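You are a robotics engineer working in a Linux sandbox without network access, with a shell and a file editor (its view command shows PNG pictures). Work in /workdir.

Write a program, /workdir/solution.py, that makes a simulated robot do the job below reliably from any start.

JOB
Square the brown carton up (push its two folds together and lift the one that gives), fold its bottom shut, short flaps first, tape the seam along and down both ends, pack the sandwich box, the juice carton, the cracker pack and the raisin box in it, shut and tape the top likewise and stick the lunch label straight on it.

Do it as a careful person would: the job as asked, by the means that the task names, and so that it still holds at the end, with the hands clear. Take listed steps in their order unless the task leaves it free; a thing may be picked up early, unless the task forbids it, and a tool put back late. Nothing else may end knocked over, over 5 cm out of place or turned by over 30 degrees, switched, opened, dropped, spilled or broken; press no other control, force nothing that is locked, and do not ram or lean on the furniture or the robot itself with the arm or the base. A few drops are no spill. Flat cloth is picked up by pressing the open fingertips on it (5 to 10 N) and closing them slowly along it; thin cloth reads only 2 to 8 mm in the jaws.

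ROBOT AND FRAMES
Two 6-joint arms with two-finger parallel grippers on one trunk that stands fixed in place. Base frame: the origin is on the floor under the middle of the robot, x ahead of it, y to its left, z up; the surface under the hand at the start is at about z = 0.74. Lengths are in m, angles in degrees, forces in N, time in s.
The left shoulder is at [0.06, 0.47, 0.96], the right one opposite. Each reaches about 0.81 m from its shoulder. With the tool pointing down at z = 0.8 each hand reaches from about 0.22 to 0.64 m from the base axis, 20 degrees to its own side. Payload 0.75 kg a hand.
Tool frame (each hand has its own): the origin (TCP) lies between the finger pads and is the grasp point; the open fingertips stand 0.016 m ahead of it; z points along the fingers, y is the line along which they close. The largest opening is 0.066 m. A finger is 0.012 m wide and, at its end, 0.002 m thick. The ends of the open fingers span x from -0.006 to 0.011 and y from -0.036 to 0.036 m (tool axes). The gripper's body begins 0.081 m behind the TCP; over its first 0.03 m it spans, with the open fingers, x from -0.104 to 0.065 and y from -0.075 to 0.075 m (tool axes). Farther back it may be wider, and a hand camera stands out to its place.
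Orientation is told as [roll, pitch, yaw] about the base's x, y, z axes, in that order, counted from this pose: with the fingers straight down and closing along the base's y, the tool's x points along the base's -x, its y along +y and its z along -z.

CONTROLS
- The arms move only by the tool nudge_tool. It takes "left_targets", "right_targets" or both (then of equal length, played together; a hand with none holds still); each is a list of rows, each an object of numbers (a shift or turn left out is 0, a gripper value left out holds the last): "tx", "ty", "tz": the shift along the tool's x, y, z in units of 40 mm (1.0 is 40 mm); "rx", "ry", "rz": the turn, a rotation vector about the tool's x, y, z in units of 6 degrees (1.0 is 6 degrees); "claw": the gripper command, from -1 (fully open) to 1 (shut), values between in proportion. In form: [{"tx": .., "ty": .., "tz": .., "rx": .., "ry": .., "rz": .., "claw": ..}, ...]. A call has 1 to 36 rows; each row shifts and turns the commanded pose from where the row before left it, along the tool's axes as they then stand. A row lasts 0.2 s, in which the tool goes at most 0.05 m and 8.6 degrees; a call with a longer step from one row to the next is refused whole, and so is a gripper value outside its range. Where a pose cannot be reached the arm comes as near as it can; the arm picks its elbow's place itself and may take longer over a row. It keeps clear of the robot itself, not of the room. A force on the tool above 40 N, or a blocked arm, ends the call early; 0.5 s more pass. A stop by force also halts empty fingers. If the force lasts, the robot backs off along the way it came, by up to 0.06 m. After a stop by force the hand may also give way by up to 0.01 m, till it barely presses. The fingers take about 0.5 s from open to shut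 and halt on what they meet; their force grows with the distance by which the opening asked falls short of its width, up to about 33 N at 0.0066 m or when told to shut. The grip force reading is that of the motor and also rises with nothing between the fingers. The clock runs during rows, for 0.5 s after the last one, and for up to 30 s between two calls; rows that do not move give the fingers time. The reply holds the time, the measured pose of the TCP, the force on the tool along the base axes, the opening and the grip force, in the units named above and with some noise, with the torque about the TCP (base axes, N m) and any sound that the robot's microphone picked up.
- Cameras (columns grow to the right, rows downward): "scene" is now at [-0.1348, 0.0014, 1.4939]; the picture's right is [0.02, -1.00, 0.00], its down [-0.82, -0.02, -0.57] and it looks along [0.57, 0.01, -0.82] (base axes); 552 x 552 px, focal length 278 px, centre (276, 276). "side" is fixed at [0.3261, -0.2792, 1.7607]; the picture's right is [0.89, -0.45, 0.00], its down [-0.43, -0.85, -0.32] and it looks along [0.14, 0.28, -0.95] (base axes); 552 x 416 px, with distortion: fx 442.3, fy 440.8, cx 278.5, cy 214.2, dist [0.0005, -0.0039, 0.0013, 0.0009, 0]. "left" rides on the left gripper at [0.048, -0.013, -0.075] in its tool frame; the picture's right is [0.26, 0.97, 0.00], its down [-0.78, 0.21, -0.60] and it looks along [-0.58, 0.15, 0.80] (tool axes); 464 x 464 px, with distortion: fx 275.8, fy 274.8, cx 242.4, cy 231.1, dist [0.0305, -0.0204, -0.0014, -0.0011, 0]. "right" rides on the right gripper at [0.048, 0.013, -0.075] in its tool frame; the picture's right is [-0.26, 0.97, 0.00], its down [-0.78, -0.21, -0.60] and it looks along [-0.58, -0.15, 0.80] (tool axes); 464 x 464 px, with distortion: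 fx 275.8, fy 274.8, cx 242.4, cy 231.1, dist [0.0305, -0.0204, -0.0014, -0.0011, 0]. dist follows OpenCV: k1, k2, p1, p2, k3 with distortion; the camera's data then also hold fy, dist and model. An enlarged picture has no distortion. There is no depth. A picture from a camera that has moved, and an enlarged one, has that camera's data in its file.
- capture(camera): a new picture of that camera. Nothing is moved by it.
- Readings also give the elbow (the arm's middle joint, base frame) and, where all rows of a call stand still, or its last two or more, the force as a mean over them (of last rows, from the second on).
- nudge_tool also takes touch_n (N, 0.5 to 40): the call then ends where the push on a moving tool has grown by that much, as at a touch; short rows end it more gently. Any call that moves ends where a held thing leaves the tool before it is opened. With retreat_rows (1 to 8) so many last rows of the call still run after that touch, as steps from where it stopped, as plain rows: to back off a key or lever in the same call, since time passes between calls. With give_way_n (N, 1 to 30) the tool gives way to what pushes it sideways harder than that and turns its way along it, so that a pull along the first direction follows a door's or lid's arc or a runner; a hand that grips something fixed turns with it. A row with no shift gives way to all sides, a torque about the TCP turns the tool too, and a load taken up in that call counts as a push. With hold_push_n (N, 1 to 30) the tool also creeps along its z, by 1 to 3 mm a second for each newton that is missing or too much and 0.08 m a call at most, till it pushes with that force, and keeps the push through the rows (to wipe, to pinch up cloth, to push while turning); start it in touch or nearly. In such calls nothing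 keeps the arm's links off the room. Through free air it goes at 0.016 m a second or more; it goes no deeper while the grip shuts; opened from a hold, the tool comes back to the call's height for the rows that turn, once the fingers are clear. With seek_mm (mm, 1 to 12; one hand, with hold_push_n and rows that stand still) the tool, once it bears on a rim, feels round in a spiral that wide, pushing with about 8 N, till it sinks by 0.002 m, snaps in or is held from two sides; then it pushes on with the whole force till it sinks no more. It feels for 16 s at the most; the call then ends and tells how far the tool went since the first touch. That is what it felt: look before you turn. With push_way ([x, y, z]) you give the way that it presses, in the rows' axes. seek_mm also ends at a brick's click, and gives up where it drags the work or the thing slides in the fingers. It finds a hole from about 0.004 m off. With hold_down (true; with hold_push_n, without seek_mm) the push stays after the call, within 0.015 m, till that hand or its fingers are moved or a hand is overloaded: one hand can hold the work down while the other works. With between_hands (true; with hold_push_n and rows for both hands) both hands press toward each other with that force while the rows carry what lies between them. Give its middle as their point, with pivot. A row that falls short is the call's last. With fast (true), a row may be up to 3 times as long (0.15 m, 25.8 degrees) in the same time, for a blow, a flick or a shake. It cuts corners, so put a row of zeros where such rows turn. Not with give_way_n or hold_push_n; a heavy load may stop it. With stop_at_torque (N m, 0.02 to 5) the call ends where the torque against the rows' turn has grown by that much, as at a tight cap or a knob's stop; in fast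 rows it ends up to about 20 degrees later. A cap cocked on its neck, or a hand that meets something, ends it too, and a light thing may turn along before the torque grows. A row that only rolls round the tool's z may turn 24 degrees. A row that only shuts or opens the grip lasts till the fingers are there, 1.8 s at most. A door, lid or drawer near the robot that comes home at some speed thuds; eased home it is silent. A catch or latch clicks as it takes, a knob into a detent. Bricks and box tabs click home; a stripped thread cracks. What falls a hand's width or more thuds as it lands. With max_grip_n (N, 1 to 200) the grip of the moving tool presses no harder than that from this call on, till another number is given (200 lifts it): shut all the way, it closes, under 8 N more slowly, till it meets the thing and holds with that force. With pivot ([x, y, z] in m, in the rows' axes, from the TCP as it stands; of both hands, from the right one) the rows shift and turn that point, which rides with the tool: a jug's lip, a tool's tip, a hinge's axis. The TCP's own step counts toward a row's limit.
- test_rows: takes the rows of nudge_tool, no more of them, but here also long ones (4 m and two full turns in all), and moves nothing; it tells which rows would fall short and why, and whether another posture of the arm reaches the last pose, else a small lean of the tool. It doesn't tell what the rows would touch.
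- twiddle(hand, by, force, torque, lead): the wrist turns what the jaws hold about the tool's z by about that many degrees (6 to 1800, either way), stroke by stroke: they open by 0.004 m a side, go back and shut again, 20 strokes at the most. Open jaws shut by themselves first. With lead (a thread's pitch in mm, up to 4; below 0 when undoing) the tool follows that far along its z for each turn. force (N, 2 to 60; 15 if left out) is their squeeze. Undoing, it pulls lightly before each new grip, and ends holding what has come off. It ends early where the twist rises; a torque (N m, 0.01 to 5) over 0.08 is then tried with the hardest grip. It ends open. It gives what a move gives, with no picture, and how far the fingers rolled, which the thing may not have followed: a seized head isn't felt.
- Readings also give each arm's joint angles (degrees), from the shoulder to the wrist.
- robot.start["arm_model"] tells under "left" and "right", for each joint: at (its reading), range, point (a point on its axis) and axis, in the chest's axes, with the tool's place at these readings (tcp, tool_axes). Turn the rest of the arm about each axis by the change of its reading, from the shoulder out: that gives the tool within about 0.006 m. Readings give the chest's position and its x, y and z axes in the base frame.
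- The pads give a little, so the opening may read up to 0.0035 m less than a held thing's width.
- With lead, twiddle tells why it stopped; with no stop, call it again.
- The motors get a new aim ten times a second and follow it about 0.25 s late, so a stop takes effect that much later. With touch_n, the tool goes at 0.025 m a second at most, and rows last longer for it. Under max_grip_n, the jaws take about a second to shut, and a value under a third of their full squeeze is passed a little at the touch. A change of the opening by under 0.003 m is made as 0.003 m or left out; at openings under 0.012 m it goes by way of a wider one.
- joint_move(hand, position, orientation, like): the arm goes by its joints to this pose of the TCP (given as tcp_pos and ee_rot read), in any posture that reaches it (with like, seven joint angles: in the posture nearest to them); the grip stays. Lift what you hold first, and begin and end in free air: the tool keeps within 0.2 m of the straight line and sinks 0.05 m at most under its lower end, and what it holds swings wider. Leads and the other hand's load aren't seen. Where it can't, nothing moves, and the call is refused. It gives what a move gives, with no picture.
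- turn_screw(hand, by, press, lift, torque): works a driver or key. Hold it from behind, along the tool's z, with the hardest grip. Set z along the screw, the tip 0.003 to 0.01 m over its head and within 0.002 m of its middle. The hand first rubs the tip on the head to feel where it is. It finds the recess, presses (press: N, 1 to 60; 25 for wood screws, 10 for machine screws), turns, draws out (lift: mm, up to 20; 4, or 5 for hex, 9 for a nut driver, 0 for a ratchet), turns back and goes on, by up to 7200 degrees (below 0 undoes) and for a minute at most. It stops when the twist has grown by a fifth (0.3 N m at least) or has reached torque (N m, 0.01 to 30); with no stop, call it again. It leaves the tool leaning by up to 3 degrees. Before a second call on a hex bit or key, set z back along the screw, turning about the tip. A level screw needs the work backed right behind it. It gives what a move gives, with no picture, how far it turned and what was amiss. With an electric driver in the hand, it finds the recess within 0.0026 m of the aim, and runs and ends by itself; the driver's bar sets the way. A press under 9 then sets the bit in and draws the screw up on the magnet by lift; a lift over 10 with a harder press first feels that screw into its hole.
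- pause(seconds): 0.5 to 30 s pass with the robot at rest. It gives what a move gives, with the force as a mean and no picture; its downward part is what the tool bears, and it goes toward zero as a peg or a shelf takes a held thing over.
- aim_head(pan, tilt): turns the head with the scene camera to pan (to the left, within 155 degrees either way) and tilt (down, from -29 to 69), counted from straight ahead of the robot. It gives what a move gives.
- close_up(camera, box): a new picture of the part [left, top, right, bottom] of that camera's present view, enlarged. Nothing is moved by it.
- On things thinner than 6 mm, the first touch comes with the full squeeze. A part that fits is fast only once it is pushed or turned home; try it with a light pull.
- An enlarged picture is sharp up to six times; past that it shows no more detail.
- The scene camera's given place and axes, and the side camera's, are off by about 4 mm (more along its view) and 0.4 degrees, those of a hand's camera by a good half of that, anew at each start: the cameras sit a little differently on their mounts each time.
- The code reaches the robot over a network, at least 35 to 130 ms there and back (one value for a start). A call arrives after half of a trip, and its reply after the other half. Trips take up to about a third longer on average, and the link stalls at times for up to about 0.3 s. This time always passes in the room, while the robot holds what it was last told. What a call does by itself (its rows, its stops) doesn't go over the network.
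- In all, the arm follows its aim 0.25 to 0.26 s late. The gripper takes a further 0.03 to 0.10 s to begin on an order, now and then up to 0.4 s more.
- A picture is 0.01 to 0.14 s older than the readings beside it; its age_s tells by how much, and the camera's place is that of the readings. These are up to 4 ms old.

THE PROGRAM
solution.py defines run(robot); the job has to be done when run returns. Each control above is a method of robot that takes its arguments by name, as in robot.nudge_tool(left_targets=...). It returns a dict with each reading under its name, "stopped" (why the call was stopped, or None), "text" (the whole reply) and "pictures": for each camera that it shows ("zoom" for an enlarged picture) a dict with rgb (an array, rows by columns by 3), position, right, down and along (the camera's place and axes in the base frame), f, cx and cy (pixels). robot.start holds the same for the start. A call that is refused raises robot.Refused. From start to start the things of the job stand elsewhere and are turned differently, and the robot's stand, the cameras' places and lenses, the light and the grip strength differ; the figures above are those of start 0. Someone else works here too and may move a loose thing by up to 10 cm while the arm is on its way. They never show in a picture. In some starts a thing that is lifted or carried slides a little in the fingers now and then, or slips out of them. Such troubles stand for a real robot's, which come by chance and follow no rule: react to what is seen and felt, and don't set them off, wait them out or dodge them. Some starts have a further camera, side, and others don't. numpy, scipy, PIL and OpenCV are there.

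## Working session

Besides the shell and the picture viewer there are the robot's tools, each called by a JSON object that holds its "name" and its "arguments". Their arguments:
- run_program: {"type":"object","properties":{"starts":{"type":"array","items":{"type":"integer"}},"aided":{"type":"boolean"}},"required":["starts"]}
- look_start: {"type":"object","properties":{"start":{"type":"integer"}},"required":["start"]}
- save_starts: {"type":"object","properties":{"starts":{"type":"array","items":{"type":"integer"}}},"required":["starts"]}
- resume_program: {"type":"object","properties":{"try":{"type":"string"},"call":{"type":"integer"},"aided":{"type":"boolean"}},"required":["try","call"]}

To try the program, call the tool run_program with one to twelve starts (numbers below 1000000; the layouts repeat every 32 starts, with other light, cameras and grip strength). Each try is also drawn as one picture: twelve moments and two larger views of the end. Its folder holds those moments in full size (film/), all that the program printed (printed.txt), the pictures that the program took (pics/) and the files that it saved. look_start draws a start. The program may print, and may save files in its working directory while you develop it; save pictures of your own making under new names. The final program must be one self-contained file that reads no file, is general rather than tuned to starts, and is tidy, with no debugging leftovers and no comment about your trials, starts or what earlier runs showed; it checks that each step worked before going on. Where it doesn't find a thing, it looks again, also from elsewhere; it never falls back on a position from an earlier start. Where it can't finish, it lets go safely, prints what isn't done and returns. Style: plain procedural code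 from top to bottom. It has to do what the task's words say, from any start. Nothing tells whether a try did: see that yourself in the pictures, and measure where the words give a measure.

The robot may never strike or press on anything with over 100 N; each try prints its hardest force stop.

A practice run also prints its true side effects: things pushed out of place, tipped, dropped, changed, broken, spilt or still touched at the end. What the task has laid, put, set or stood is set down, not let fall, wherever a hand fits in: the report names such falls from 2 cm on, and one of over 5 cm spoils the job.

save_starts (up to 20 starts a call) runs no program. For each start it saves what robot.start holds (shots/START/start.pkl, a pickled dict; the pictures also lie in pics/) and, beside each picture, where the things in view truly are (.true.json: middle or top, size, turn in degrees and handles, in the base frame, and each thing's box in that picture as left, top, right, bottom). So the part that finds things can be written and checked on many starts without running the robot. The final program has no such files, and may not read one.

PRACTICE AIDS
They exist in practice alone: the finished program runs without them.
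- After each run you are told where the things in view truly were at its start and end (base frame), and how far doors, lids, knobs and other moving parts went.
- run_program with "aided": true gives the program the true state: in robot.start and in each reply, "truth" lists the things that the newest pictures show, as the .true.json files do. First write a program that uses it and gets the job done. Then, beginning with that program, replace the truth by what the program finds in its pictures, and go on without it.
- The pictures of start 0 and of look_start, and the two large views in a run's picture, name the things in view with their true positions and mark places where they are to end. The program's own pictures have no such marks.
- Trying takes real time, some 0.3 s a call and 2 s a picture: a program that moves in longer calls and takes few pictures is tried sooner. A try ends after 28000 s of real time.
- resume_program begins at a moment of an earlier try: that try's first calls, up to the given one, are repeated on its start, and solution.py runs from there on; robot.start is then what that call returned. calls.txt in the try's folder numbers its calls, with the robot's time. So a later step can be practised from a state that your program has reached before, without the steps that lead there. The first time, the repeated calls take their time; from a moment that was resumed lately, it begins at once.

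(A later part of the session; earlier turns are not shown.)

```bash
cd /workdir && cat src/00_base.py
```

```text
"""Square up, tape, pack, shut and label a lunch carton with two arms."""
from contextlib import suppress

import cv2
import numpy as np
from scipy.ndimage import map_coordinates
from scipy.spatial.transform import Rotation

X, Y, Z = np.eye(3)
TABLE = 0.74
HANDS = ("left", "right")
SIDE = {"left": -1, "right": 1}
S = {}  # what the program knows: readings, commands, calibration


class Trouble(Exception):
    """A step cannot be done."""


# ---------------------------------------------------------------- geometry

def sind(a):
    return np.sin(np.radians(a))


def cosd(a):
    return np.cos(np.radians(a))


def atand(y, x):
    return np.degrees(np.arctan2(y, x))


def wrap(a, period=360):
    return (a + period / 2) % period - period / 2


def norm(v):
    return float(np.linalg.norm(v))


def unit(v):
    return np.asarray(v, float) / norm(v)


def vec(*v):
    return np.array(v, float)


def rx(a):
    c, s = cosd(a), sind(a)
    return np.array([[1, 0, 0], [0, c, -s], [0, s, c]])


def ry(a):
    c, s = cosd(a), sind(a)
    return np.array([[c, 0, s], [0, 1, 0], [-s, 0, c]])


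def rz(a):
    c, s = cosd(a), sind(a)
    return np.array([[c, -s, 0], [s, c, 0], [0, 0, 1]])


def turn(rotvec):
    return Rotation.from_rotvec(rotvec, degrees=True).as_matrix()


def rotvec(R):
    return Rotation.from_matrix(R).as_rotvec(degrees=True)


def heading(azimuth, tilt=90):
    """A direction at this azimuth, tilted this far from straight down."""
    return vec(cosd(azimuth) * sind(tilt), sind(azimuth) * sind(tilt), -cosd(tilt))


def axes(z, x=None, y=None):
    """Tool axes with the fingers along z, and x or y as near as can be to the given one."""
    z = unit(z)
    if y is not None:
        x = np.cross(y, z)
    x = unit(x - z * np.dot(x, z))
    return np.column_stack([x, np.cross(z, x), z])


def tip_at(point, R):
    """The tool pose that has the fingertips at this point."""
    return point - 0.016 * R[:, 2], R


def blend(a, b, t):
    return a[0] + (b[0] - a[0]) * t, a[1] @ turn(rotvec(a[1].T @ b[1]) * t)


def compose(a, b):
    return a[0] + a[1] @ b[0], a[1] @ b[1]


def inverse(a):
    return -a[1].T @ a[0], a[1].T


def shifted(pose, by):
    return pose[0] + by, pose[1]


# -------------------------------------------------------------- kinematics

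DOWN = np.diag([-1.0, 1.0, -1.0])
Q_LOW = vec(-175, -104, 2, -175, -105, -175)
Q_HIGH = vec(175, 70, 178, 175, 126, 175)
UPPER_ARM = vec(0.05955, 0, 0.3)
FOREARM, HAND = 0.3, 0.1997
SAG = vec(0, 0.11, 0.09, 0.5, 0.2, 0.5)  # degrees per N m of the arm's own weight
GIVE = vec(0.76, 0.22, 0.24, 0.65, 0.2, 5.5)  # degrees per N m from outside
FRICTION = vec(0.08, 0.66, 0.4, 0.14, 0.18, 0.12)  # degrees by which a moving joint trails


def shoulder(hand):
    return vec(0.06, -0.47 * SIDE[hand], 0.96)


def bearing(hand, point):
    d = point - shoulder(hand)
    return atand(d[1], d[0])


def links(hand, q):
    """The joints' axes and places, and the tool's pose."""
    s = SIDE[hand]
    waist = rz(s * q[0])
    upper = waist @ ry(q[1])
    fore = upper @ ry(q[2])
    fork = fore @ rz(s * q[3])
    R = fork @ ry(q[4]) @ rz(s * q[5])
    top = shoulder(hand)
    elbow = top + upper @ UPPER_ARM
    wrist = elbow + FOREARM * fore[:, 2]
    axis = np.array([s * Z, waist[:, 1], waist[:, 1], s * fore[:, 2], fork[:, 1], s * R[:, 2]])
    return axis, np.array([top, top, elbow, wrist, wrist, wrist]), (wrist + HAND * R[:, 2], R)


def forward(hand, q):
    return links(hand, q)[2]


def arm_angles(hand, wrist):
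    """The first three joint angles that put the wrist here, or as near as the arm reaches."""
    d, upper = wrist - shoulder(hand), norm(UPPER_ARM)
    c = np.clip((d @ d - upper ** 2 - FOREARM ** 2) / (2 * upper * FOREARM), -1, 1)
    bend, crook = np.degrees(np.arccos(c)), atand(UPPER_ARM[0], UPPER_ARM[2])
    lift = atand(np.hypot(d[0], d[1]), d[2]) - atand(FOREARM * sind(bend), upper + FOREARM * c) - crook
    return vec(SIDE[hand] * atand(d[1], d[0]), lift, bend + crook)


def postures(hand, pose, margin=0.0):
    """The sets of joint angles that reach this pose."""
    s, wrist = SIDE[hand], pose[0] - HAND * pose[1][:, 2]
    if norm(wrist - shoulder(hand)) > norm(UPPER_ARM) + FOREARM:
        return []
    arm = arm_angles(hand, wrist)
    M = (rz(s * arm[0]) @ ry(arm[1] + arm[2])).T @ pose[1]
    pitch = np.degrees(np.arccos(np.clip(M[2, 2], -1, 1)))
    both = [vec(*arm, s * atand(f * M[1, 2], f * M[0, 2]), f * pitch, s * atand(f * M[2, 1], -f * M[2, 0])) for f in (1, -1)]
    return [q for q in both if np.all(q > Q_LOW + margin) and np.all(q < Q_HIGH - margin)]


def nearest_posture(hand, pose, like):
    found = postures(hand, pose)
    if not found:
        raise Trouble(f"the {hand} hand cannot reach {np.round(pose[0], 3)}")
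    return min(found, key=lambda q: np.abs(q - like).sum())


def ease(hand, poses, pitch=1):
    """The posture from which the arm best follows these poses, and how many degrees it has to spare.

    A wrist that is pitched to the same side as `pitch` is preferred.
    """
    best = (None, -90)
    for first in postures(hand, poses[0]):
        way = [first]
        for pose in poses[1:]:
            way += sorted(postures(hand, pose), key=lambda q: np.abs(q - way[-1]).sum())[:1]
        if len(way) == len(poses):
            way = np.array(way)
            jump = np.abs(np.diff(way, axis=0)).max(initial=0)
            spare = min((way - Q_LOW).min(), (Q_HIGH - way).min(), np.abs(way[:, 4]).min() - 10, way[:, 2].min() - 20, 70 - jump)
            spare = min(spare, 25 if first[4] * pitch > 0 else 18) - np.abs(way[:, [3, 5]]).mean() / 20
            best = max(best, (first, spare), key=lambda b: b[1])
    return best


def droop(hand, q):
    """How far the joints give way under the arm's weight and its load."""
    axis, at, (p, R) = links(hand, q)
    top, elbow, wrist = at[1], at[2], at[3]
    masses = [(1, 0.8, top + 0.75 * (elbow - top)), (2, 1.11, elbow + 0.49 * (wrist - elbow)),
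              (4, 0.53, wrist + 0.058 * R[:, 2]), (5, 0.59, wrist + R @ vec(-0.024, 0, 0.112))]
    torque = np.zeros(6)
    for last, mass, centre in masses:
        torque[:last + 1] += (np.cross(centre - at, -9.81 * mass * Z) * axis).sum(1)[:last + 1]
    mass, centre = S["load"][hand]
    outside = np.cross(p + R @ centre - at, -9.81 * mass * Z) - np.cross(p + R @ S["point"][hand] - at, S["push"][hand])
    return SAG * torque + GIVE * (outside * axis).sum(1)


# ------------------------------------------------------------------ motion

def call(name, **arguments):
    try:
        reply = getattr(S["robot"], name)(**arguments)
    except S["robot"].Refused as refusal:
        raise stop(str(refusal))
    if "left_tcp_pos" in reply:
        S["reading"] = reply
    return reply


def read_joints(hand):
    return np.delete(S["reading"][hand + "_joint angles"], 2)


def read_pose(hand):
    r = S["reading"]
    return np.array(r[hand + "_tcp_pos"]), Rotation.from_euler("xyz", r[hand + "_ee_rot"], degrees=True).as_matrix() @ DOWN


def corrected(hand, q, pose, offset):
    """A pose as read, put right by the offsets of the joints."""
    return compose(compose(forward(hand, q + offset), inverse(forward(hand, q))), pose)


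def pose_of(hand):
    """Where the tool truly is."""
    return corrected(hand, read_joints(hand), read_pose(hand), S["offset"][hand])


def aim_of(hand):
    """Where the tool was last meant to be."""
    return forward(hand, S["aim"][hand])


def width_of(hand):
    return S["reading"][hand + "_gripper_width"]


def force_on(hand):
    return np.array(S["reading"][hand + "_ft_force"])


def begin(robot):
    S.update(robot=robot, reading=robot.start, aim={}, sent={}, lean={}, load={}, offset={}, mount={}, trim={},
             push={}, point={}, order={}, lost={}, things={}, at={}, held={}, holding=None, done=[], doubts=[], head=np.zeros(6), view=None)
    for hand in HANDS:
        S["offset"][hand], S["mount"][hand], S["trim"][hand] = np.zeros(6), np.zeros(6), np.zeros(6)
        S["load"][hand], S["point"][hand] = (0.0, np.zeros(3)), 0.016 * Z
        take_stock(hand)


def take_stock(hand):
    """Start afresh from where the arm has come to rest."""
    S["aim"][hand] = read_joints(hand) + S["offset"][hand]
    S["sent"][hand], S["lean"][hand], S["push"][hand] = read_pose(hand), np.zeros(6), np.zeros(3)
    S["order"][hand], S["lost"][hand] = read_joints(hand), True


def command_for(hand, q):
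    """The joint command that brings the arm truly to q, against sag and friction."""
    order = q - S["offset"][hand] - droop(hand, q) + S["trim"][hand]
    S["lean"][hand] = np.clip(S["lean"][hand] + (order - S["order"][hand]) / 0.15, -1, 1)
    S["aim"][hand], S["order"][hand] = q, order
    return np.clip(order + FRICTION * S["lean"][hand], Q_LOW + 0.2, Q_HIGH - 0.2)


def swing(hand, q):
    """Go by the joints; this also tells the arm its command anew after a stop."""
    order = command_for(hand, q)
    p, R = forward(hand, order)
    angles = Rotation.from_matrix(R @ DOWN).as_euler("xyz", degrees=True)
    reply = call("joint_move", hand=hand, position=p.tolist(), orientation=angles.tolist(),
                 like=np.insert(order, 2, 0).tolist())
    S["sent"][hand], S["lost"][hand] = (p, R), False
    if reply["stopped"]:
        raise stop(reply["stopped"])


def stop(why):
    for hand in HANDS:
        take_stock(hand)
    return Trouble("a hand was stopped: " + why[:90])


def wake(hand):
    if S["lost"][hand]:
        with suppress(Trouble):
            swing(hand, S["aim"][hand])


def row_count(a, b, speed, spin):
    return int(np.ceil(max(norm(b[0] - a[0]) / speed, norm(rotvec(a[1].T @ b[1])) / spin) / 0.2 - 1e-6))


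def move(left=None, right=None, speed=0.12, spin=32, rest=0, grip=None, push=None, least=1, **options):
    """Take one hand or both through these poses on straight lines, pushing with the given forces."""
    ways = {h: [w] if isinstance(w, tuple) else list(w) for h, w in zip(HANDS, (left, right)) if w is not None}
    for h in ways:
        wake(h)
    steps = {h: [] for h in ways}
    last = {h: aim_of(h) for h in ways}
    for goals in zip(*ways.values()):
        n = max([least] + [row_count(last[h], g, speed, spin) for h, g in zip(ways, goals)])
        for h, g in zip(ways, goals):
            steps[h] += [blend(last[h], g, (k + 1) / n) for k in range(n)]
            last[h] = g
    joints, orders = {}, {}
    for h in ways:
        joints[h] = [S["aim"][h]]
        for pose in steps[h]:
            joints[h].append(nearest_posture(h, pose, joints[h][-1]))
    for h in ways:
        orders[h] = []
        pushes = np.linspace(S["push"][h], (push or {}).get(h, S["push"][h]), len(joints[h]))
        for q, S["push"][h] in zip(joints[h][1:], pushes[1:]):
            orders[h].append(forward(h, command_for(h, q)))
        orders[h] += orders[h][-1:] * rest
    play(orders, grip or {}, options)


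def play(orders, grip, options):
    lines = {h: [S["sent"][h]] for h in orders}
    for goals in zip(*orders.values()):
        n = max([1] + [row_count(lines[h][-1], g, 0.24, 42) for h, g in zip(orders, goals)])
        for h, g in zip(orders, goals):
            lines[h] += [blend(lines[h][-1], g, (k + 1) / n) for k in range(n)]
    total = len(next(iter(lines.values()))) - 1
    for first in range(0, total, 36):
        parts = {h: line[first:first + 37] for h, line in lines.items()}
        targets = {h + "_targets": [as_row(a, b, grip.get(h)) for a, b in zip(part, part[1:])] for h, part in parts.items()}
        reply = call("nudge_tool", **targets, **options)
        if reply["stopped"] or "out of reach" in reply["text"]:
            raise stop(reply["stopped"] or "out of reach")
        for h, part in parts.items():
            S["sent"][h] = part[-1]


def as_row(a, b, opening):
    step = np.r_[a[1].T @ (b[0] - a[0]) / 0.04, rotvec(a[1].T @ b[1]) / 6]
    row = dict(zip(("tx", "ty", "tz", "rx", "ry", "rz"), step.tolist()))
    if opening is not None:
        row["claw"] = float(np.clip(1 - 2 * opening / 0.066, -1, 1))
    return row


def go(hand, way, grip=None, push=None, **options):
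    move(**{hand: way}, grip=None if grip is None else {hand: grip}, push=None if push is None else {hand: push}, **options)


def step(hand, by, **options):
    go(hand, shifted(aim_of(hand), by), **options)


def check_free(hand, limit):
    """Make sure that nothing has held this hand up on its way down."""
    if (pose_of(hand)[0] - aim_of(hand)[0])[2] > limit:
        raise Trouble(f"the {hand} hand has met something")


def jaws(hand, opening, rows=3, **options):
    """Open or shut the fingers to this width; returns the width they have come to."""
    call("nudge_tool", **{hand + "_targets": [as_row(S["sent"][hand], S["sent"][hand], opening)] * rows}, **options)
    return width_of(hand)


# ------------------------------------------------------ ways through free air

CORNERS = np.array([[i, j, k] for i in (0, 1) for j in (0, 1) for k in (0, 1)], float)
GRIPPER = np.vstack([np.linspace(a, b, 4) * (1, s, 1) for s in (-1, 1) for a, b in (
    ((0, 0, 16), (20, 20, -50)), ((0, 36, 16), (20, 55, -50)), ((0, 36, 16), (-20, 55, -50)), ((20, 76, -74), (20, 10, -74)),
    ((-20, 76, -74), (-20, 10, -74)), ((20, 76, -98), (-20, 76, -98)), ((65, 24, -70), (65, 24, -90)),
    ((-50, 22, -110), (-104, 22, -96)), ((-113, 22, -120), (-60, 22, -137)), ((35, 35, -110), (35, 35, -205)),
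    ((-35, 35, -110), (-35, 35, -205)))]) / 1000
HAND_BOXES = np.array([((0, 0, -30), (20, 50, 46)), ((0, 0, -86), (20, 76, 12)), ((-24, 0, -103), (89, 24, 34)), ((0, 0, -155), (35, 35, 50))]) / 1000
FURNITURE = [((vec(0, 0, TABLE - 1), np.eye(3)), vec(2, 2, 1))]
BODY = [((vec(*middle), np.eye(3)), vec(*half)) for middle, half in (  # the robot's deck, its mast and the feet of its arms
    ((-0.81, 0, -0.165), (1, 2, 1)), ((-0.2, 0, 1.2), (0.08, 0.06, 0.4)),
    ((0.06, -0.47, 0.83), (0.11, 0.09, 0.085)), ((0.06, 0.47, 0.83), (0.11, 0.09, 0.085)))]
HOME = {h: vec(0.22, -0.42 * SIDE[h], 1.24) for h in HANDS}  # a place for the wrist that is clear of everything


def placed(pose, points):
    return pose[0] + points @ pose[1].T


def lattice(low, high):
    """Points all over a box."""
    return np.stack(np.meshgrid(*[np.linspace(a, b, int((b - a) / 0.03) + 2) for a, b in zip(low, high)]), -1).reshape(-1, 3)


def footprint(x, half):
    """Points all over a rectangle, deep enough in the table to tell how far it overlaps a thing."""
    return placed((vec(x[0], x[1], TABLE - 0.1), rz(x[2])), lattice((-half[0], -half[1], 0), (*half, 0))[::2])


def mark(name, pose, low, high):
    """Note a box that the arms have to keep clear of, in the axes of this pose; it reaches down to the floor."""
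    low = (*low[:2], -TABLE)
    S["things"][name] = (compose(pose, (np.add(low, high) / 2, np.eye(3))), np.subtract(high, low) / 2)


def take_up(hand, name, points, load=(0.0, np.zeros(3))):
    """Note that this hand holds a thing that takes up these points in the tool's axes."""
    S["holding"], S["held"], S["load"][hand], S["taken at"] = name, {hand: points}, load, aim_of(hand)
    S["things"].pop(name, None)


def let_go(hand):
    S["holding"], S["held"], S["load"][hand] = None, {}, (0.0, np.zeros(3))


def gap_to(points, boxes):
    """The least distance of the points from these boxes, each given by its pose and half sides."""
    middles, turns, halves = (np.array(part) for part in zip(*[(p, R, half) for (p, R), half in boxes]))
    out = np.abs((points - middles[:, None]) @ turns) - halves[:, None]
    return (np.linalg.norm(np.maximum(out, 0), axis=2) + np.minimum(out.max(2), 0)).min()


def arm_boxes(hand):
    _, at, (p, R) = links(hand, S["aim"][hand])
    forearm = ((at[2] + at[3]) / 2, axes(at[3] - at[2], x=Z)), vec(0.035, 0.035, 0.17)
    return [((p + R @ middle, R), half) for middle, half in HAND_BOXES] + [forearm]


def obstacles(hand):
    """The boxes that this hand keeps clear of: the room, the robot's body and its other arm."""
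    return FURNITURE + BODY + list(S["things"].values()) + arm_boxes(HANDS[hand == "left"])


def clearance(hand, q, boxes):
    _, at, pose = links(hand, q)
    forearm = np.linspace(at[2], at[3], 5) - 0.035 * Z
    return gap_to(np.vstack([placed(pose, GRIPPER), placed(pose, S["held"].get(hand, GRIPPER[:1])), forearm]), boxes)


def wrist_of(hand, q):
    return links(hand, q)[1][3]


def leg(hand, a, b):
    """Postures on the way from a to b, the wrist on a straight line and its joints turning evenly."""
    first, last = wrist_of(hand, a), wrist_of(hand, b)
    count = int(max(np.abs(b - a).max() / 7, norm(last - first) / 0.035)) + 1
    return [np.r_[arm_angles(hand, first + (last - first) * t), (a + (b - a) * t)[3:]] for t in np.arange(1, count + 1) / count]


def route(hand, start, end):
    """The shortest chain of legs that keeps clear of the things, by way of raised postures where needed."""
    stops, boxes = [start, end], obstacles(hand)
    for q in (start, end):
        out = [wrist_of(hand, q) - shoulder(hand) + up * Z for up in (0.06, 0.12, 0.2)]
        wrists = [shoulder(hand) + d * min(1, 0.53 / norm(d)) for d in out] + [HOME[hand]]
        stops += [np.r_[arm_angles(hand, w), q[3:]] for w in wrists]
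    gaps = [clearance(hand, q, boxes) for q in stops]
    queue, done = [(0, 0, [])], set()
    while True:
        queue.sort(key=lambda entry: entry[0])
        cost, at, legs = queue.pop(0)
        if at == 1:
            return legs
        if at in done:
            continue
        done.add(at)
        for to in set(range(len(stops))) - done:
            way = leg(hand, stops[at], stops[to])
            need = min(0.03, gaps[at] - 0.003 if at == 0 else 1, gaps[to] - 0.003 if to == 1 else 1)
            short = max(0, need - min(clearance(hand, q, boxes) for q in way))
            queue.append((cost + len(way) + 2 + 10000 * short, to, legs + way))


def travel(hand, end, grip=None):
    """Go through free air to this posture; the wrist passes its stretched posture only at home, by its joints."""
    wake(hand)
    S["push"][hand] = np.zeros(3)
    if S["aim"][hand][4] * end[4] < 0:
        before, after = (np.r_[arm_angles(hand, HOME[hand]), 0, s * 22 * np.sign(end[4]), end[5]] for s in (-1, 1))
        travel(hand, before, grip)
        swing(hand, after)
    play({hand: [forward(hand, command_for(hand, q)) for q in route(hand, S["aim"][hand], end)]}, {hand: grip}, {})


def approach(hand, poses, grip=None):
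    """Travel to the first of these poses, in the posture from which the arm best follows the rest."""
    q = ease(hand, poses, S["aim"][hand][4])[0]
    if q is None:
        raise Trouble(f"the {hand} hand cannot reach {np.round(poses[-1][0], 3)}")
    travel(hand, q, grip)


def park(*hands, grip=None):
    for hand in hands:
        home = np.r_[arm_angles(hand, HOME[hand]), 0, 100, 0]
        if np.abs(S["aim"][hand] - home).max() > 5:
            travel(hand, home, grip)


def lack(room, wanted):
    """A penalty for having less room than wanted; it grows steeply where hardly any is left."""
    return (max(0.0, wanted - room) ** 2 + 100 * max(0.0, 0.3 * wanted - room) ** 2) * 1e4


def crowding(points, wanted=0.02, but=("carton",)):
    """A penalty for points that come near the things, but for those named."""
    return lack(gap_to(points, [box for name, box in S["things"].items() if name not in but]), wanted)


def strain(hand, poses, but=("carton",)):
    """A penalty for poses at the limits of the arm, or with little room round the hand."""
    stretch = max(norm(p - HAND * R[:, 2] - shoulder(hand)) for p, R in poses)
    points = np.vstack([placed(pose, GRIPPER) for pose in poses])
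    room = crowding(points, 0.02, but) + lack(gap_to(points, BODY), 0.02)
    return lack(0.575 - stretch, 0.05) + lack(ease(hand, poses)[1] / 1000, 0.005) + room
```

```bash
cd /workdir && cat src/10_vision.py src/20_flat.py
```

```text
# ----------------------------------------------------------------- cameras

LENS = vec(0.048, 0, -0.075)  # about where a hand's camera sits in its tool frame


def project(cam, points):
    d = np.asarray(points, float) - cam["position"]
    depth = np.maximum(d @ cam["along"], 0.01)
    x, y = d @ cam["right"] / depth, d @ cam["down"] / depth
    if cam.get("dist") is not None:
        k1, k2, p1, p2, _ = cam["dist"]
        r = np.minimum(x * x + y * y, 1.5)
        gain = 1 + k1 * r + k2 * r * r
        x, y = x * gain + 2 * p1 * x * y + p2 * (r + 2 * x * x), y * gain + p1 * (r + 2 * y * y) + 2 * p2 * x * y
    return np.stack([cam["cx"] + cam["f"] * x, cam["cy"] + cam.get("fy", cam["f"]) * y], -1)


def ray(cam, pixels):
    pixels = np.asarray(pixels, float)
    x = x0 = (pixels[..., 0] - cam["cx"]) / cam["f"]
    y = y0 = (pixels[..., 1] - cam["cy"]) / cam.get("fy", cam["f"])
    if cam.get("dist") is not None:
        k1, k2, p1, p2, _ = cam["dist"]
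        for _ in range(3):
            r = x * x + y * y
            gain = 1 + k1 * r + k2 * r * r
            x, y = (x0 - 2 * p1 * x * y - p2 * (r + 2 * x * x)) / gain, (y0 - p1 * (r + 2 * y * y) - 2 * p2 * x * y) / gain
    return np.multiply.outer(x, cam["right"]) + np.multiply.outer(y, cam["down"]) + cam["along"]


def on_level(cam, pixels, z):
    d = ray(cam, pixels)
    return cam["position"] + d * ((z - cam["position"][2]) / d[..., 2])[..., None]


def carried(cam, by):
    """The camera, moved by a rigid motion."""
    turned = {k: by[1] @ cam[k] for k in ("right", "down", "along")}
    return dict(cam, position=by[0] + by[1] @ cam["position"], **turned)


def remounted(cam, error):
    """The camera, shifted and turned in its own axes."""
    A = np.column_stack([cam["right"], cam["down"], cam["along"]])
    R = turn(A @ error[3:])
    return carried(cam, (cam["position"] - R @ cam["position"] + A @ error[:3], R))


def hand_camera(raw, offset, mount):
    hand, q = raw["hand"], raw["joints"]
    return remounted(carried(raw, compose(forward(hand, q + offset), inverse(forward(hand, q)))), mount)


def raw_hand_picture(hand):
    picture = call("capture", camera=hand)["pictures"][hand]
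    return dict(picture, hand=hand, joints=read_joints(hand))


def hand_picture(hand):
    return hand_camera(raw_hand_picture(hand), S["offset"][hand], S["mount"][hand])


def aim_head(pan, tilt):
    call("aim_head", pan=pan, tilt=tilt)
    S["view"] = call("capture", camera="scene")["pictures"]["scene"]


def raw_head_picture(point, radius):
    view = S["view"]
    half = int(np.clip(radius * view["f"] / ((point - view["position"]) @ view["along"]), 20, 270))
    u, v = np.clip(project(view, point), half, np.array(view["rgb"].shape[1::-1]) - half).astype(int).tolist()
    return call("close_up", camera="scene", box=[u - half, v - half, u + half, v + half])["pictures"]["zoom"]


def head_picture(point, radius):
    """An enlarged picture from the head of what lies round this point."""
    return remounted(raw_head_picture(point, radius), S["head"])


def shades(cam):
    """Per pixel: how far red outweighs blue, how far it outweighs green, and the brightness."""
    if "shades" not in cam:
        f = cv2.GaussianBlur(cam["rgb"].astype(np.float32), (0, 0), 0.7)
        total = f.sum(2) + 12
        cam["shades"] = (f[..., 0] - f[..., 2]) / total, (f[..., 0] - f[..., 1]) / total, total / 3
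    return cam["shades"]


def slab(origin, a, b, c):
    return origin + CORNERS @ np.array([a, b, c])


def cover(cam, solids):
    """The pixels that these convex solids take up."""
    mask = np.zeros(cam["rgb"].shape[:2], np.uint8)
    for solid in solids:
        hull = cv2.convexHull(np.clip(np.round((project(cam, solid) - 0.5) * 8), -3e4, 3e4).astype(np.int32))
        cv2.fillConvexPoly(mask, hull, 1, shift=3)
    return mask > 0


def grown(mask, by):
    kernel = cv2.getStructuringElement(cv2.MORPH_ELLIPSE, (2 * abs(by) + 1,) * 2)
    return (cv2.dilate if by > 0 else cv2.erode)(mask.astype(np.uint8), kernel) > 0


def outline(cam, solids, spacing=5):
    """Points on the outline of the solids: a function that gives them in space, their pixels and their normals."""
    height, width = cam["rgb"].shape[:2]
    sides, owner, share, normals = [], [], [], []
    for k, corners in enumerate(project(cam, solids)):
        hull = cv2.convexHull(corners.astype(np.float32), returnPoints=False).ravel()
        a = corners[hull]
        d = np.roll(a, -1, 0) - a
        length = np.linalg.norm(d, axis=1) + 1e-9
        n = np.c_[d[:, 1], -d[:, 0]] / length[:, None]
        n *= np.sign(((a - corners.mean(0)) * n).sum(1))[:, None]
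        sides.append((n, (a * n).sum(1)))
        for i, count in enumerate((np.minimum(length, 600) / spacing).astype(int)):
            owner += [(k, hull[i], hull[(i + 1) % len(hull)])] * count
            share += [(j + 0.5) / count for j in range(count)]
            normals += [n[i]] * count
    owner, share, normals = np.array(owner, int).reshape(-1, 3), np.array(share)[:, None], np.array(normals).reshape(-1, 2)

    def in_space(s):
        return s[owner[:, 0], owner[:, 1]] * (1 - share) + s[owner[:, 0], owner[:, 2]] * share

    pixels = project(cam, in_space(solids))
    keep = (pixels.min(1) > 3) & (pixels[:, 0] < width - 3) & (pixels[:, 1] < height - 3)
    for k, (n, reach) in enumerate(sides):
        keep &= (((pixels + 0.4 * normals) @ n.T - reach).max(1) > 0) | (owner[:, 0] == k)
    owner, share = owner[keep], share[keep]
    return in_space, pixels[keep], normals[keep]


def edge_offsets(inside, usable, pixels, normals, reach):
    """How far along each normal `inside` turns negative, and whether it does so within reach."""
    s = np.arange(-reach - 3, reach + 3.01, 0.5)
    at = pixels[:, None] + normals[:, None] * s[None, :, None] - 0.5
    at = [at[..., 1], at[..., 0]]
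    v = map_coordinates(inside, at, order=1, mode="nearest")
    ok = map_coordinates(usable.astype(np.float32), at, order=1) > 0.9
    here, there = v[:, 6:-7], v[:, 7:-6]
    edge = (here > 0) & (there <= 0) & (v[:, :-13] > 0) & (v[:, 13:] < 0) & ok[:, :-13] & ok[:, 13:] & ok[:, 6:-7]
    offset = s[6:-7] + 0.5 * here / np.maximum(here - there, 1e-6)
    best = np.arange(len(v)), np.where(edge, np.abs(offset), 1e3).argmin(1)
    return offset[best], edge[best]


def fit_outlines(views, start, spread, reaches, mean=None):
    """Adjust numbers till model outlines lie on the edges seen.

    A view is (model, inside, usable, numbers): model(x) gives a camera and solids and depends on x[numbers].
    Returns the numbers and, per view, the share and the count of outline points that found their edge.
    """
    x, spread = np.array(start, float), np.array(spread, float)
    mean = x.copy() if mean is None else mean
    for reach in reaches:
        blocks = []
        for model, inside, usable, numbers in views:
            in_space, pixels, normals = outline(*model(x))
            offset, found = edge_offsets(inside, usable, pixels, normals, reach)
            slopes = np.zeros((len(pixels), len(x)))
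            for i in numbers:
                cam, solids = model(x + np.eye(len(x))[i] * spread[i] / 100)
                slopes[:, i] = ((project(cam, in_space(solids)) - pixels) * normals).sum(1) * 100
            blocks.append((slopes[found], offset[found], usable[pixels[:, 1].astype(int), pixels[:, 0].astype(int)].sum()))
        J, r, d = np.vstack([b[0] for b in blocks]), np.concatenate([b[1] for b in blocks]), np.zeros(len(x))
        for _ in range(8):
            w = 1 / (1 + ((r - J @ d) / max(0.8, reach / 6)) ** 2) ** 2 / 9
            d = np.linalg.solve(J.T @ (J * w[:, None]) + np.eye(len(x)), J.T @ (w * r) - (x - mean) / spread)
        x += d * spread
    hits = np.array([(np.abs(offset - slopes @ d) < 1.8).sum() for slopes, offset, _ in blocks])
    return x, hits / np.maximum([b[2] for b in blocks], 1), hits


def card_colour(cam, solids):
    """`inside` and `usable` for brown card, from the colours on and round the solids."""
    warm, red, light = shades(cam)
    body = cover(cam, solids)
    on = body & (light > 0.45 * np.percentile(light, 85))
    if on.sum() < 50:
        return np.full(warm.shape, -1, np.float32), np.zeros(warm.shape, bool)
    level = np.median(light[on])
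    around = grown(body, 30) & ~body & (light > 0.9 * level)
    plain = np.percentile(warm[around], 30) if around.any() else 0.03
    card = max(np.median(warm[on]), plain + 0.05)
    return warm - (card + plain) / 2, (light > 0.4 * level) & (red < np.median(red[on]) + 0.09)


def plan_view(cam, centre, half, z, scale):
    """The picture redrawn from above for things at height z, and the place of each of its pixels."""
    dy, dx = np.meshgrid(np.arange(half[1], -half[1], -scale), np.arange(half[0], -half[0], -scale))
    places = np.dstack([centre[0] + dx, centre[1] + dy, np.full_like(dx, z)])
    at = (project(cam, places) - 0.5).astype(np.float32)
    return {"rgb": cv2.remap(cam["rgb"], at[..., 0], at[..., 1], cv2.INTER_LINEAR)}, places


def blobs(mask, least):
    count, labels, stats, _ = cv2.connectedComponentsWithStats(mask.astype(np.uint8), connectivity=4)
    order = sorted(range(1, count), key=lambda k: -stats[k, cv2.CC_STAT_AREA])
    return [labels == k for k in order if stats[k, cv2.CC_STAT_AREA] >= least]


def bounding_box(points):
    """Middle, long side, short side and the long side's direction of the least rectangle round these places."""
    (x, y), (a, b), angle = cv2.minAreaRect((points[:, :2] * 1000).astype(np.float32))
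    return vec(x, y, 0) / 1000, max(a, b) / 1000, min(a, b) / 1000, angle if a >= b else angle + 90


# the range of hues, and the least saturation at each of them
COLOURS = {"red": ((-16, 11), (0.28, 0.28)), "orange": ((12, 28), (0.33, 0.33)), "yellow": ((34, 42, 46, 76), (0.62, 0.55, 0.14, 0.14)),
           "blue": ((-155, -125), (0.27, 0.27)), "green": ((105, 160), (0.25, 0.25)), "tape": ((20, 40), (0.56, 0.56)),
           "card": ((20, 46), (0.2, 0.2))}


def hsv(cam):
    """Hue, saturation and brightness, with the colour cast taken out and the whitest things at about 1."""
    if "hsv" not in cam:
        f = cv2.GaussianBlur(cam["rgb"].astype(np.float32), (0, 0), 0.7) + 1
        top, light = f.max(2), np.percentile(f.max(2), 90)
        plain = (f.min(2) > 0.75 * top) & (top > 0.5 * light) & (top < 250)
        white = np.median(f[plain] / top[plain, None], 0) if plain.sum() > 500 else np.ones(3)
        hue, saturation, value = cv2.split(cv2.cvtColor((f / white / light).astype(np.float32), cv2.COLOR_RGB2HSV))
        cam["hsv"] = wrap(hue), saturation, value
    return cam["hsv"]


def colour(cam, name):
    hue, saturation, value = hsv(cam)
    return ((saturation > np.interp(hue, *COLOURS[name], left=2, right=2)) & (value > 0.13)).astype(np.float32)


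def under(cam, weights, solids):
    """The sum of the weights over the pixels that these convex solids take up, and the count of those pixels."""
    points = project(cam, solids) - 0.5
    low = np.clip(np.floor(points.min((0, 1))), 0, weights.shape[::-1]).astype(int)
    high = np.clip(np.ceil(points.max((0, 1))) + 1, 0, weights.shape[::-1]).astype(int)
    if np.any(high <= low):
        return 0.0, 1
    mask = np.zeros((high - low)[::-1], np.uint8)
    for corners in np.clip(np.round((points - low) * 8), -3e4, 3e4).astype(np.int32):
        cv2.fillConvexPoly(mask, cv2.convexHull(corners), 1, shift=3)
    count = cv2.countNonZero(mask)
    return cv2.mean(weights[low[1]:high[1], low[0]:high[0]], mask)[0] * count, max(count, 1)


def share(cam, weights, solids):
    total, count = under(cam, weights, solids)
    return total / count


def climb(score, start, steps, rounds=5):
    """The numbers near the start that score best, by a pattern search with ever smaller steps."""
    x, best = np.array(start, float), score(np.array(start, float))
    for size in 0.5 ** np.arange(rounds):
        for _ in range(12):
            before = best
            for d in np.diag(steps)[np.array(steps) > 0] * size:
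                for sign in (1, -1):
                    value = score(x + sign * d)
                    if value > best:
                        x, best = x + sign * d, value
                        break
            if best == before:
                break
    return x, best


def scattered(cam, mask, near, radius, spacing):
    """Places round this one and level with it, so far apart, that are seen on the mask."""
    offsets = np.arange(-radius, radius + 1e-6, spacing)
    plan = near + np.stack(np.meshgrid(offsets, offsets, [0]), -1).reshape(-1, 3)
    at = project(cam, plan) - 0.5
    return plan[(map_coordinates(mask, [at[:, 1], at[:, 0]], order=1) > 0.5) & (np.linalg.norm(plan - near, axis=1) <= radius)]


def best_of(score, starts, steps, keep=3):
    """Climb from the most promising starts."""
    return max([climb(score, x, steps, 3) for x in sorted(starts, key=score)[-keep:]], key=lambda found: found[1], default=(None, -9))


def looking_at(hand, point, way, distance):
    """The tool pose from which the hand's camera looks this way at the point."""
    R = axes(way, x=-Z) @ axes(vec(-0.58, -0.15 * SIDE[hand], 0.8), x=X).T
    return point - distance * way - R @ LENS, R


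def views_of(hand, point, radius):
    """Pictures of what lies round this point: from the head, and then from a hand above it."""
    yield head_picture(point, radius)
    park(*HANDS)
    yield head_picture(point, radius)
    for azimuth, tilt in ((0, 15), (-40, 35), (40, 35)):
        q = ease(hand, [looking_at(hand, point, heading(bearing(hand, point) + azimuth, tilt), 0.42)])[0]
        if q is not None:
            travel(hand, q)
            yield hand_picture(hand)


def seek(name, find, hand, point, radius):
    for cam in views_of(hand, point, radius):
        found = find(cam)
        if found is not None:
            return found
    raise Trouble(f"the {name} is not to be seen")


# ------------------------------------------- the flat carton and calibration

LONG, SHORT, HIGH, FLAP, CARD = 0.21, 0.15, 0.101, 0.0755, 0.004
TIP = HIGH / 2 + FLAP
FLAT = (0.18, TIP)  # half the sides of the flat carton


def flat_solids(x, y, yaw):
    """The walls and flaps of the flat carton; yaw runs from its left fold to its right one."""
    short, long, left, solids = SHORT * vec(cosd(2), 0, sind(2)), LONG * X, vec(-0.18, 0, CARD), []
    for start, along, half in ((-0.18 * X, long, TIP), (0.03 * X, short, TIP - CARD), (left, short, TIP - CARD), (left + short, long, TIP)):
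        solids.append(slab(start - HIGH / 2 * Y, along, HIGH * Y, CARD * Z))
        solids.append(slab(start + 0.003 * unit(along) - half * Y, along - 0.006 * unit(along), 2 * half * Y, CARD * Z))
    return np.array(solids) @ rz(yaw).T + vec(x, y, TABLE)


def rough_flat_carton(cam):
    """The flat carton as the largest even brown rectangle on the table."""
    plan, places = plan_view(cam, vec(0.42, -0.03), (0.32, 0.42), TABLE + 0.01, 0.003)
    warm, red, light = shades(plan)
    bright = light > 0.75 * np.percentile(light, 90)
    table = np.percentile(warm[bright], 25)
    best = None
    for step_up in (0.04, 0.07, 0.1):
        brown = (warm > table + step_up) & (red < 0.72 * warm + 0.02) & (light > 0.5 * np.percentile(light, 90))
        brown = grown(grown(grown(brown, 2), -14), 12)
        for blob in blobs(brown, 3000)[:2]:
            middle, a, b, angle = bounding_box(places[blob])
            miss = abs(a - 0.357) + abs(b - 0.252)
            if best is None or miss < best[0]:
                best = miss, vec(middle[0], middle[1], wrap(angle + 90, 180) - 90)
    return best[1] if best and best[0] < 0.14 else None


def find_flat_carton():
    for _ in range(3):
        raw = raw_head_picture(vec(0.42, -0.03, TABLE), 0.36)
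        cam = remounted(raw, S["head"])
        guess = rough_flat_carton(cam)
        if guess is not None:
            view = (lambda x: (cam, flat_solids(*x)), *card_colour(cam, flat_solids(*guess)), range(3))
            x, agreement, _ = fit_outlines([view], guess, (0.03, 0.03, 10), (30, 20, 10, 5, 3))
            if agreement[0] > 0.3:
                return x, raw
        park(*HANDS)
    raise Trouble("the flat carton is not to be seen")


def calibration_poses(hand, middle):
    """Well-spread postures of the wrist from which the hand's camera has the whole carton in view."""
    s = SIDE[hand]
    sight = vec(-0.44, -0.19 * s, 0.88)
    options = []
    for azimuth in range(-180, 180, 30):
        for tilt in (15, 35, 50):
            way = heading(bearing(hand, middle) + azimuth, tilt)
            for roll in range(0, 360, 45):
                R = axes(way, x=Z + 0.01 * X) @ rz(roll) @ axes(sight, x=X).T
                pose = (middle - 0.4 * way - R @ LENS, R)
                if 0.2 < pose[0][0] < 0.5 and pose[0][2] > 0.92 and s * pose[0][1] < 0.1 and R[2, 2] < 0.1:
                    options += [(q, pose) for q in postures(hand, pose, 8) if abs(q[3]) < 100 and abs(q[4]) > 20 and q[2] > 40]
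    chosen = []
    for wish in ((0, 80, 0), (70, 60, 90), (-20, 60, 140), (-70, 50, -30), (0, 45, -120), (40, -45, 60)):
        chosen.append(min(options, key=lambda o: norm((o[0][3:] - wish) * (1, 1.3, 0.6))))
    return chosen


def calibrate():
    """Find the offsets of the joints and of the cameras by looking at the flat carton with all of them."""
    park(*HANDS)
    aim_head(0, 50)
    flat, raw = find_flat_carton()
    shots = {}
    for hand in HANDS + HANDS:
        if hand in shots:
            continue
        pictures = []
        for q, pose in calibration_poses(hand, vec(flat[0], flat[1], TABLE)):
            travel(hand, q)
            pictures.append(raw_hand_picture(hand))
        park(hand)
        before, (flat, raw) = flat, find_flat_carton()
        if norm((flat - before) * (1, 1, 0.003)) < 0.004:
            shots[hand] = (flat, raw, pictures)
    if len(shots) < 2:
        raise Trouble("the carton does not lie still")
    solve_calibration(shots)


def solve_calibration(shots):
    spread = np.r_[[0.004] * 3, [0.4] * 3, np.tile(np.r_[0.02, 0.02, 3, 1, 0.5, 0.5, 3, 1.5, 3, [0.0023] * 3, [0.25] * 3], 2)]
    start, views = np.zeros(36), []
    for k, (hand, (flat, raw, pictures)) in zip((6, 21), shots.items()):
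        start[k:k + 3] = flat
        solids = flat_solids(*flat)
        views.append((lambda x, k=k, raw=raw: (remounted(raw, x[:6]), flat_solids(*x[k:k + 3])),
                      *card_colour(raw, solids), [*range(6), *range(k, k + 3)]))
        for p in pictures:
            views.append((lambda x, k=k, p=p: (hand_camera(p, x[k + 3:k + 9], x[k + 9:k + 15]), flat_solids(*x[k:k + 3])),
                          *card_colour(p, solids), range(k, k + 15)))
    x, agreement, _ = fit_outlines(views, start, spread, (40, 30, 18, 10, 5, 3, 3))
    if np.median(agreement) < 0.5:
        raise Trouble("the cameras do not agree about the carton")
    S["head"] = x[:6]
    for k, hand in zip((6, 21), shots):
        S["offset"][hand], S["mount"][hand] = x[k + 3:k + 9], x[k + 9:k + 15]
        S["aim"][hand] = S["aim"][hand] + S["offset"][hand]
    note_carton("on its side", x[21:24], 88)
    note("calibrated", np.median(agreement))
```

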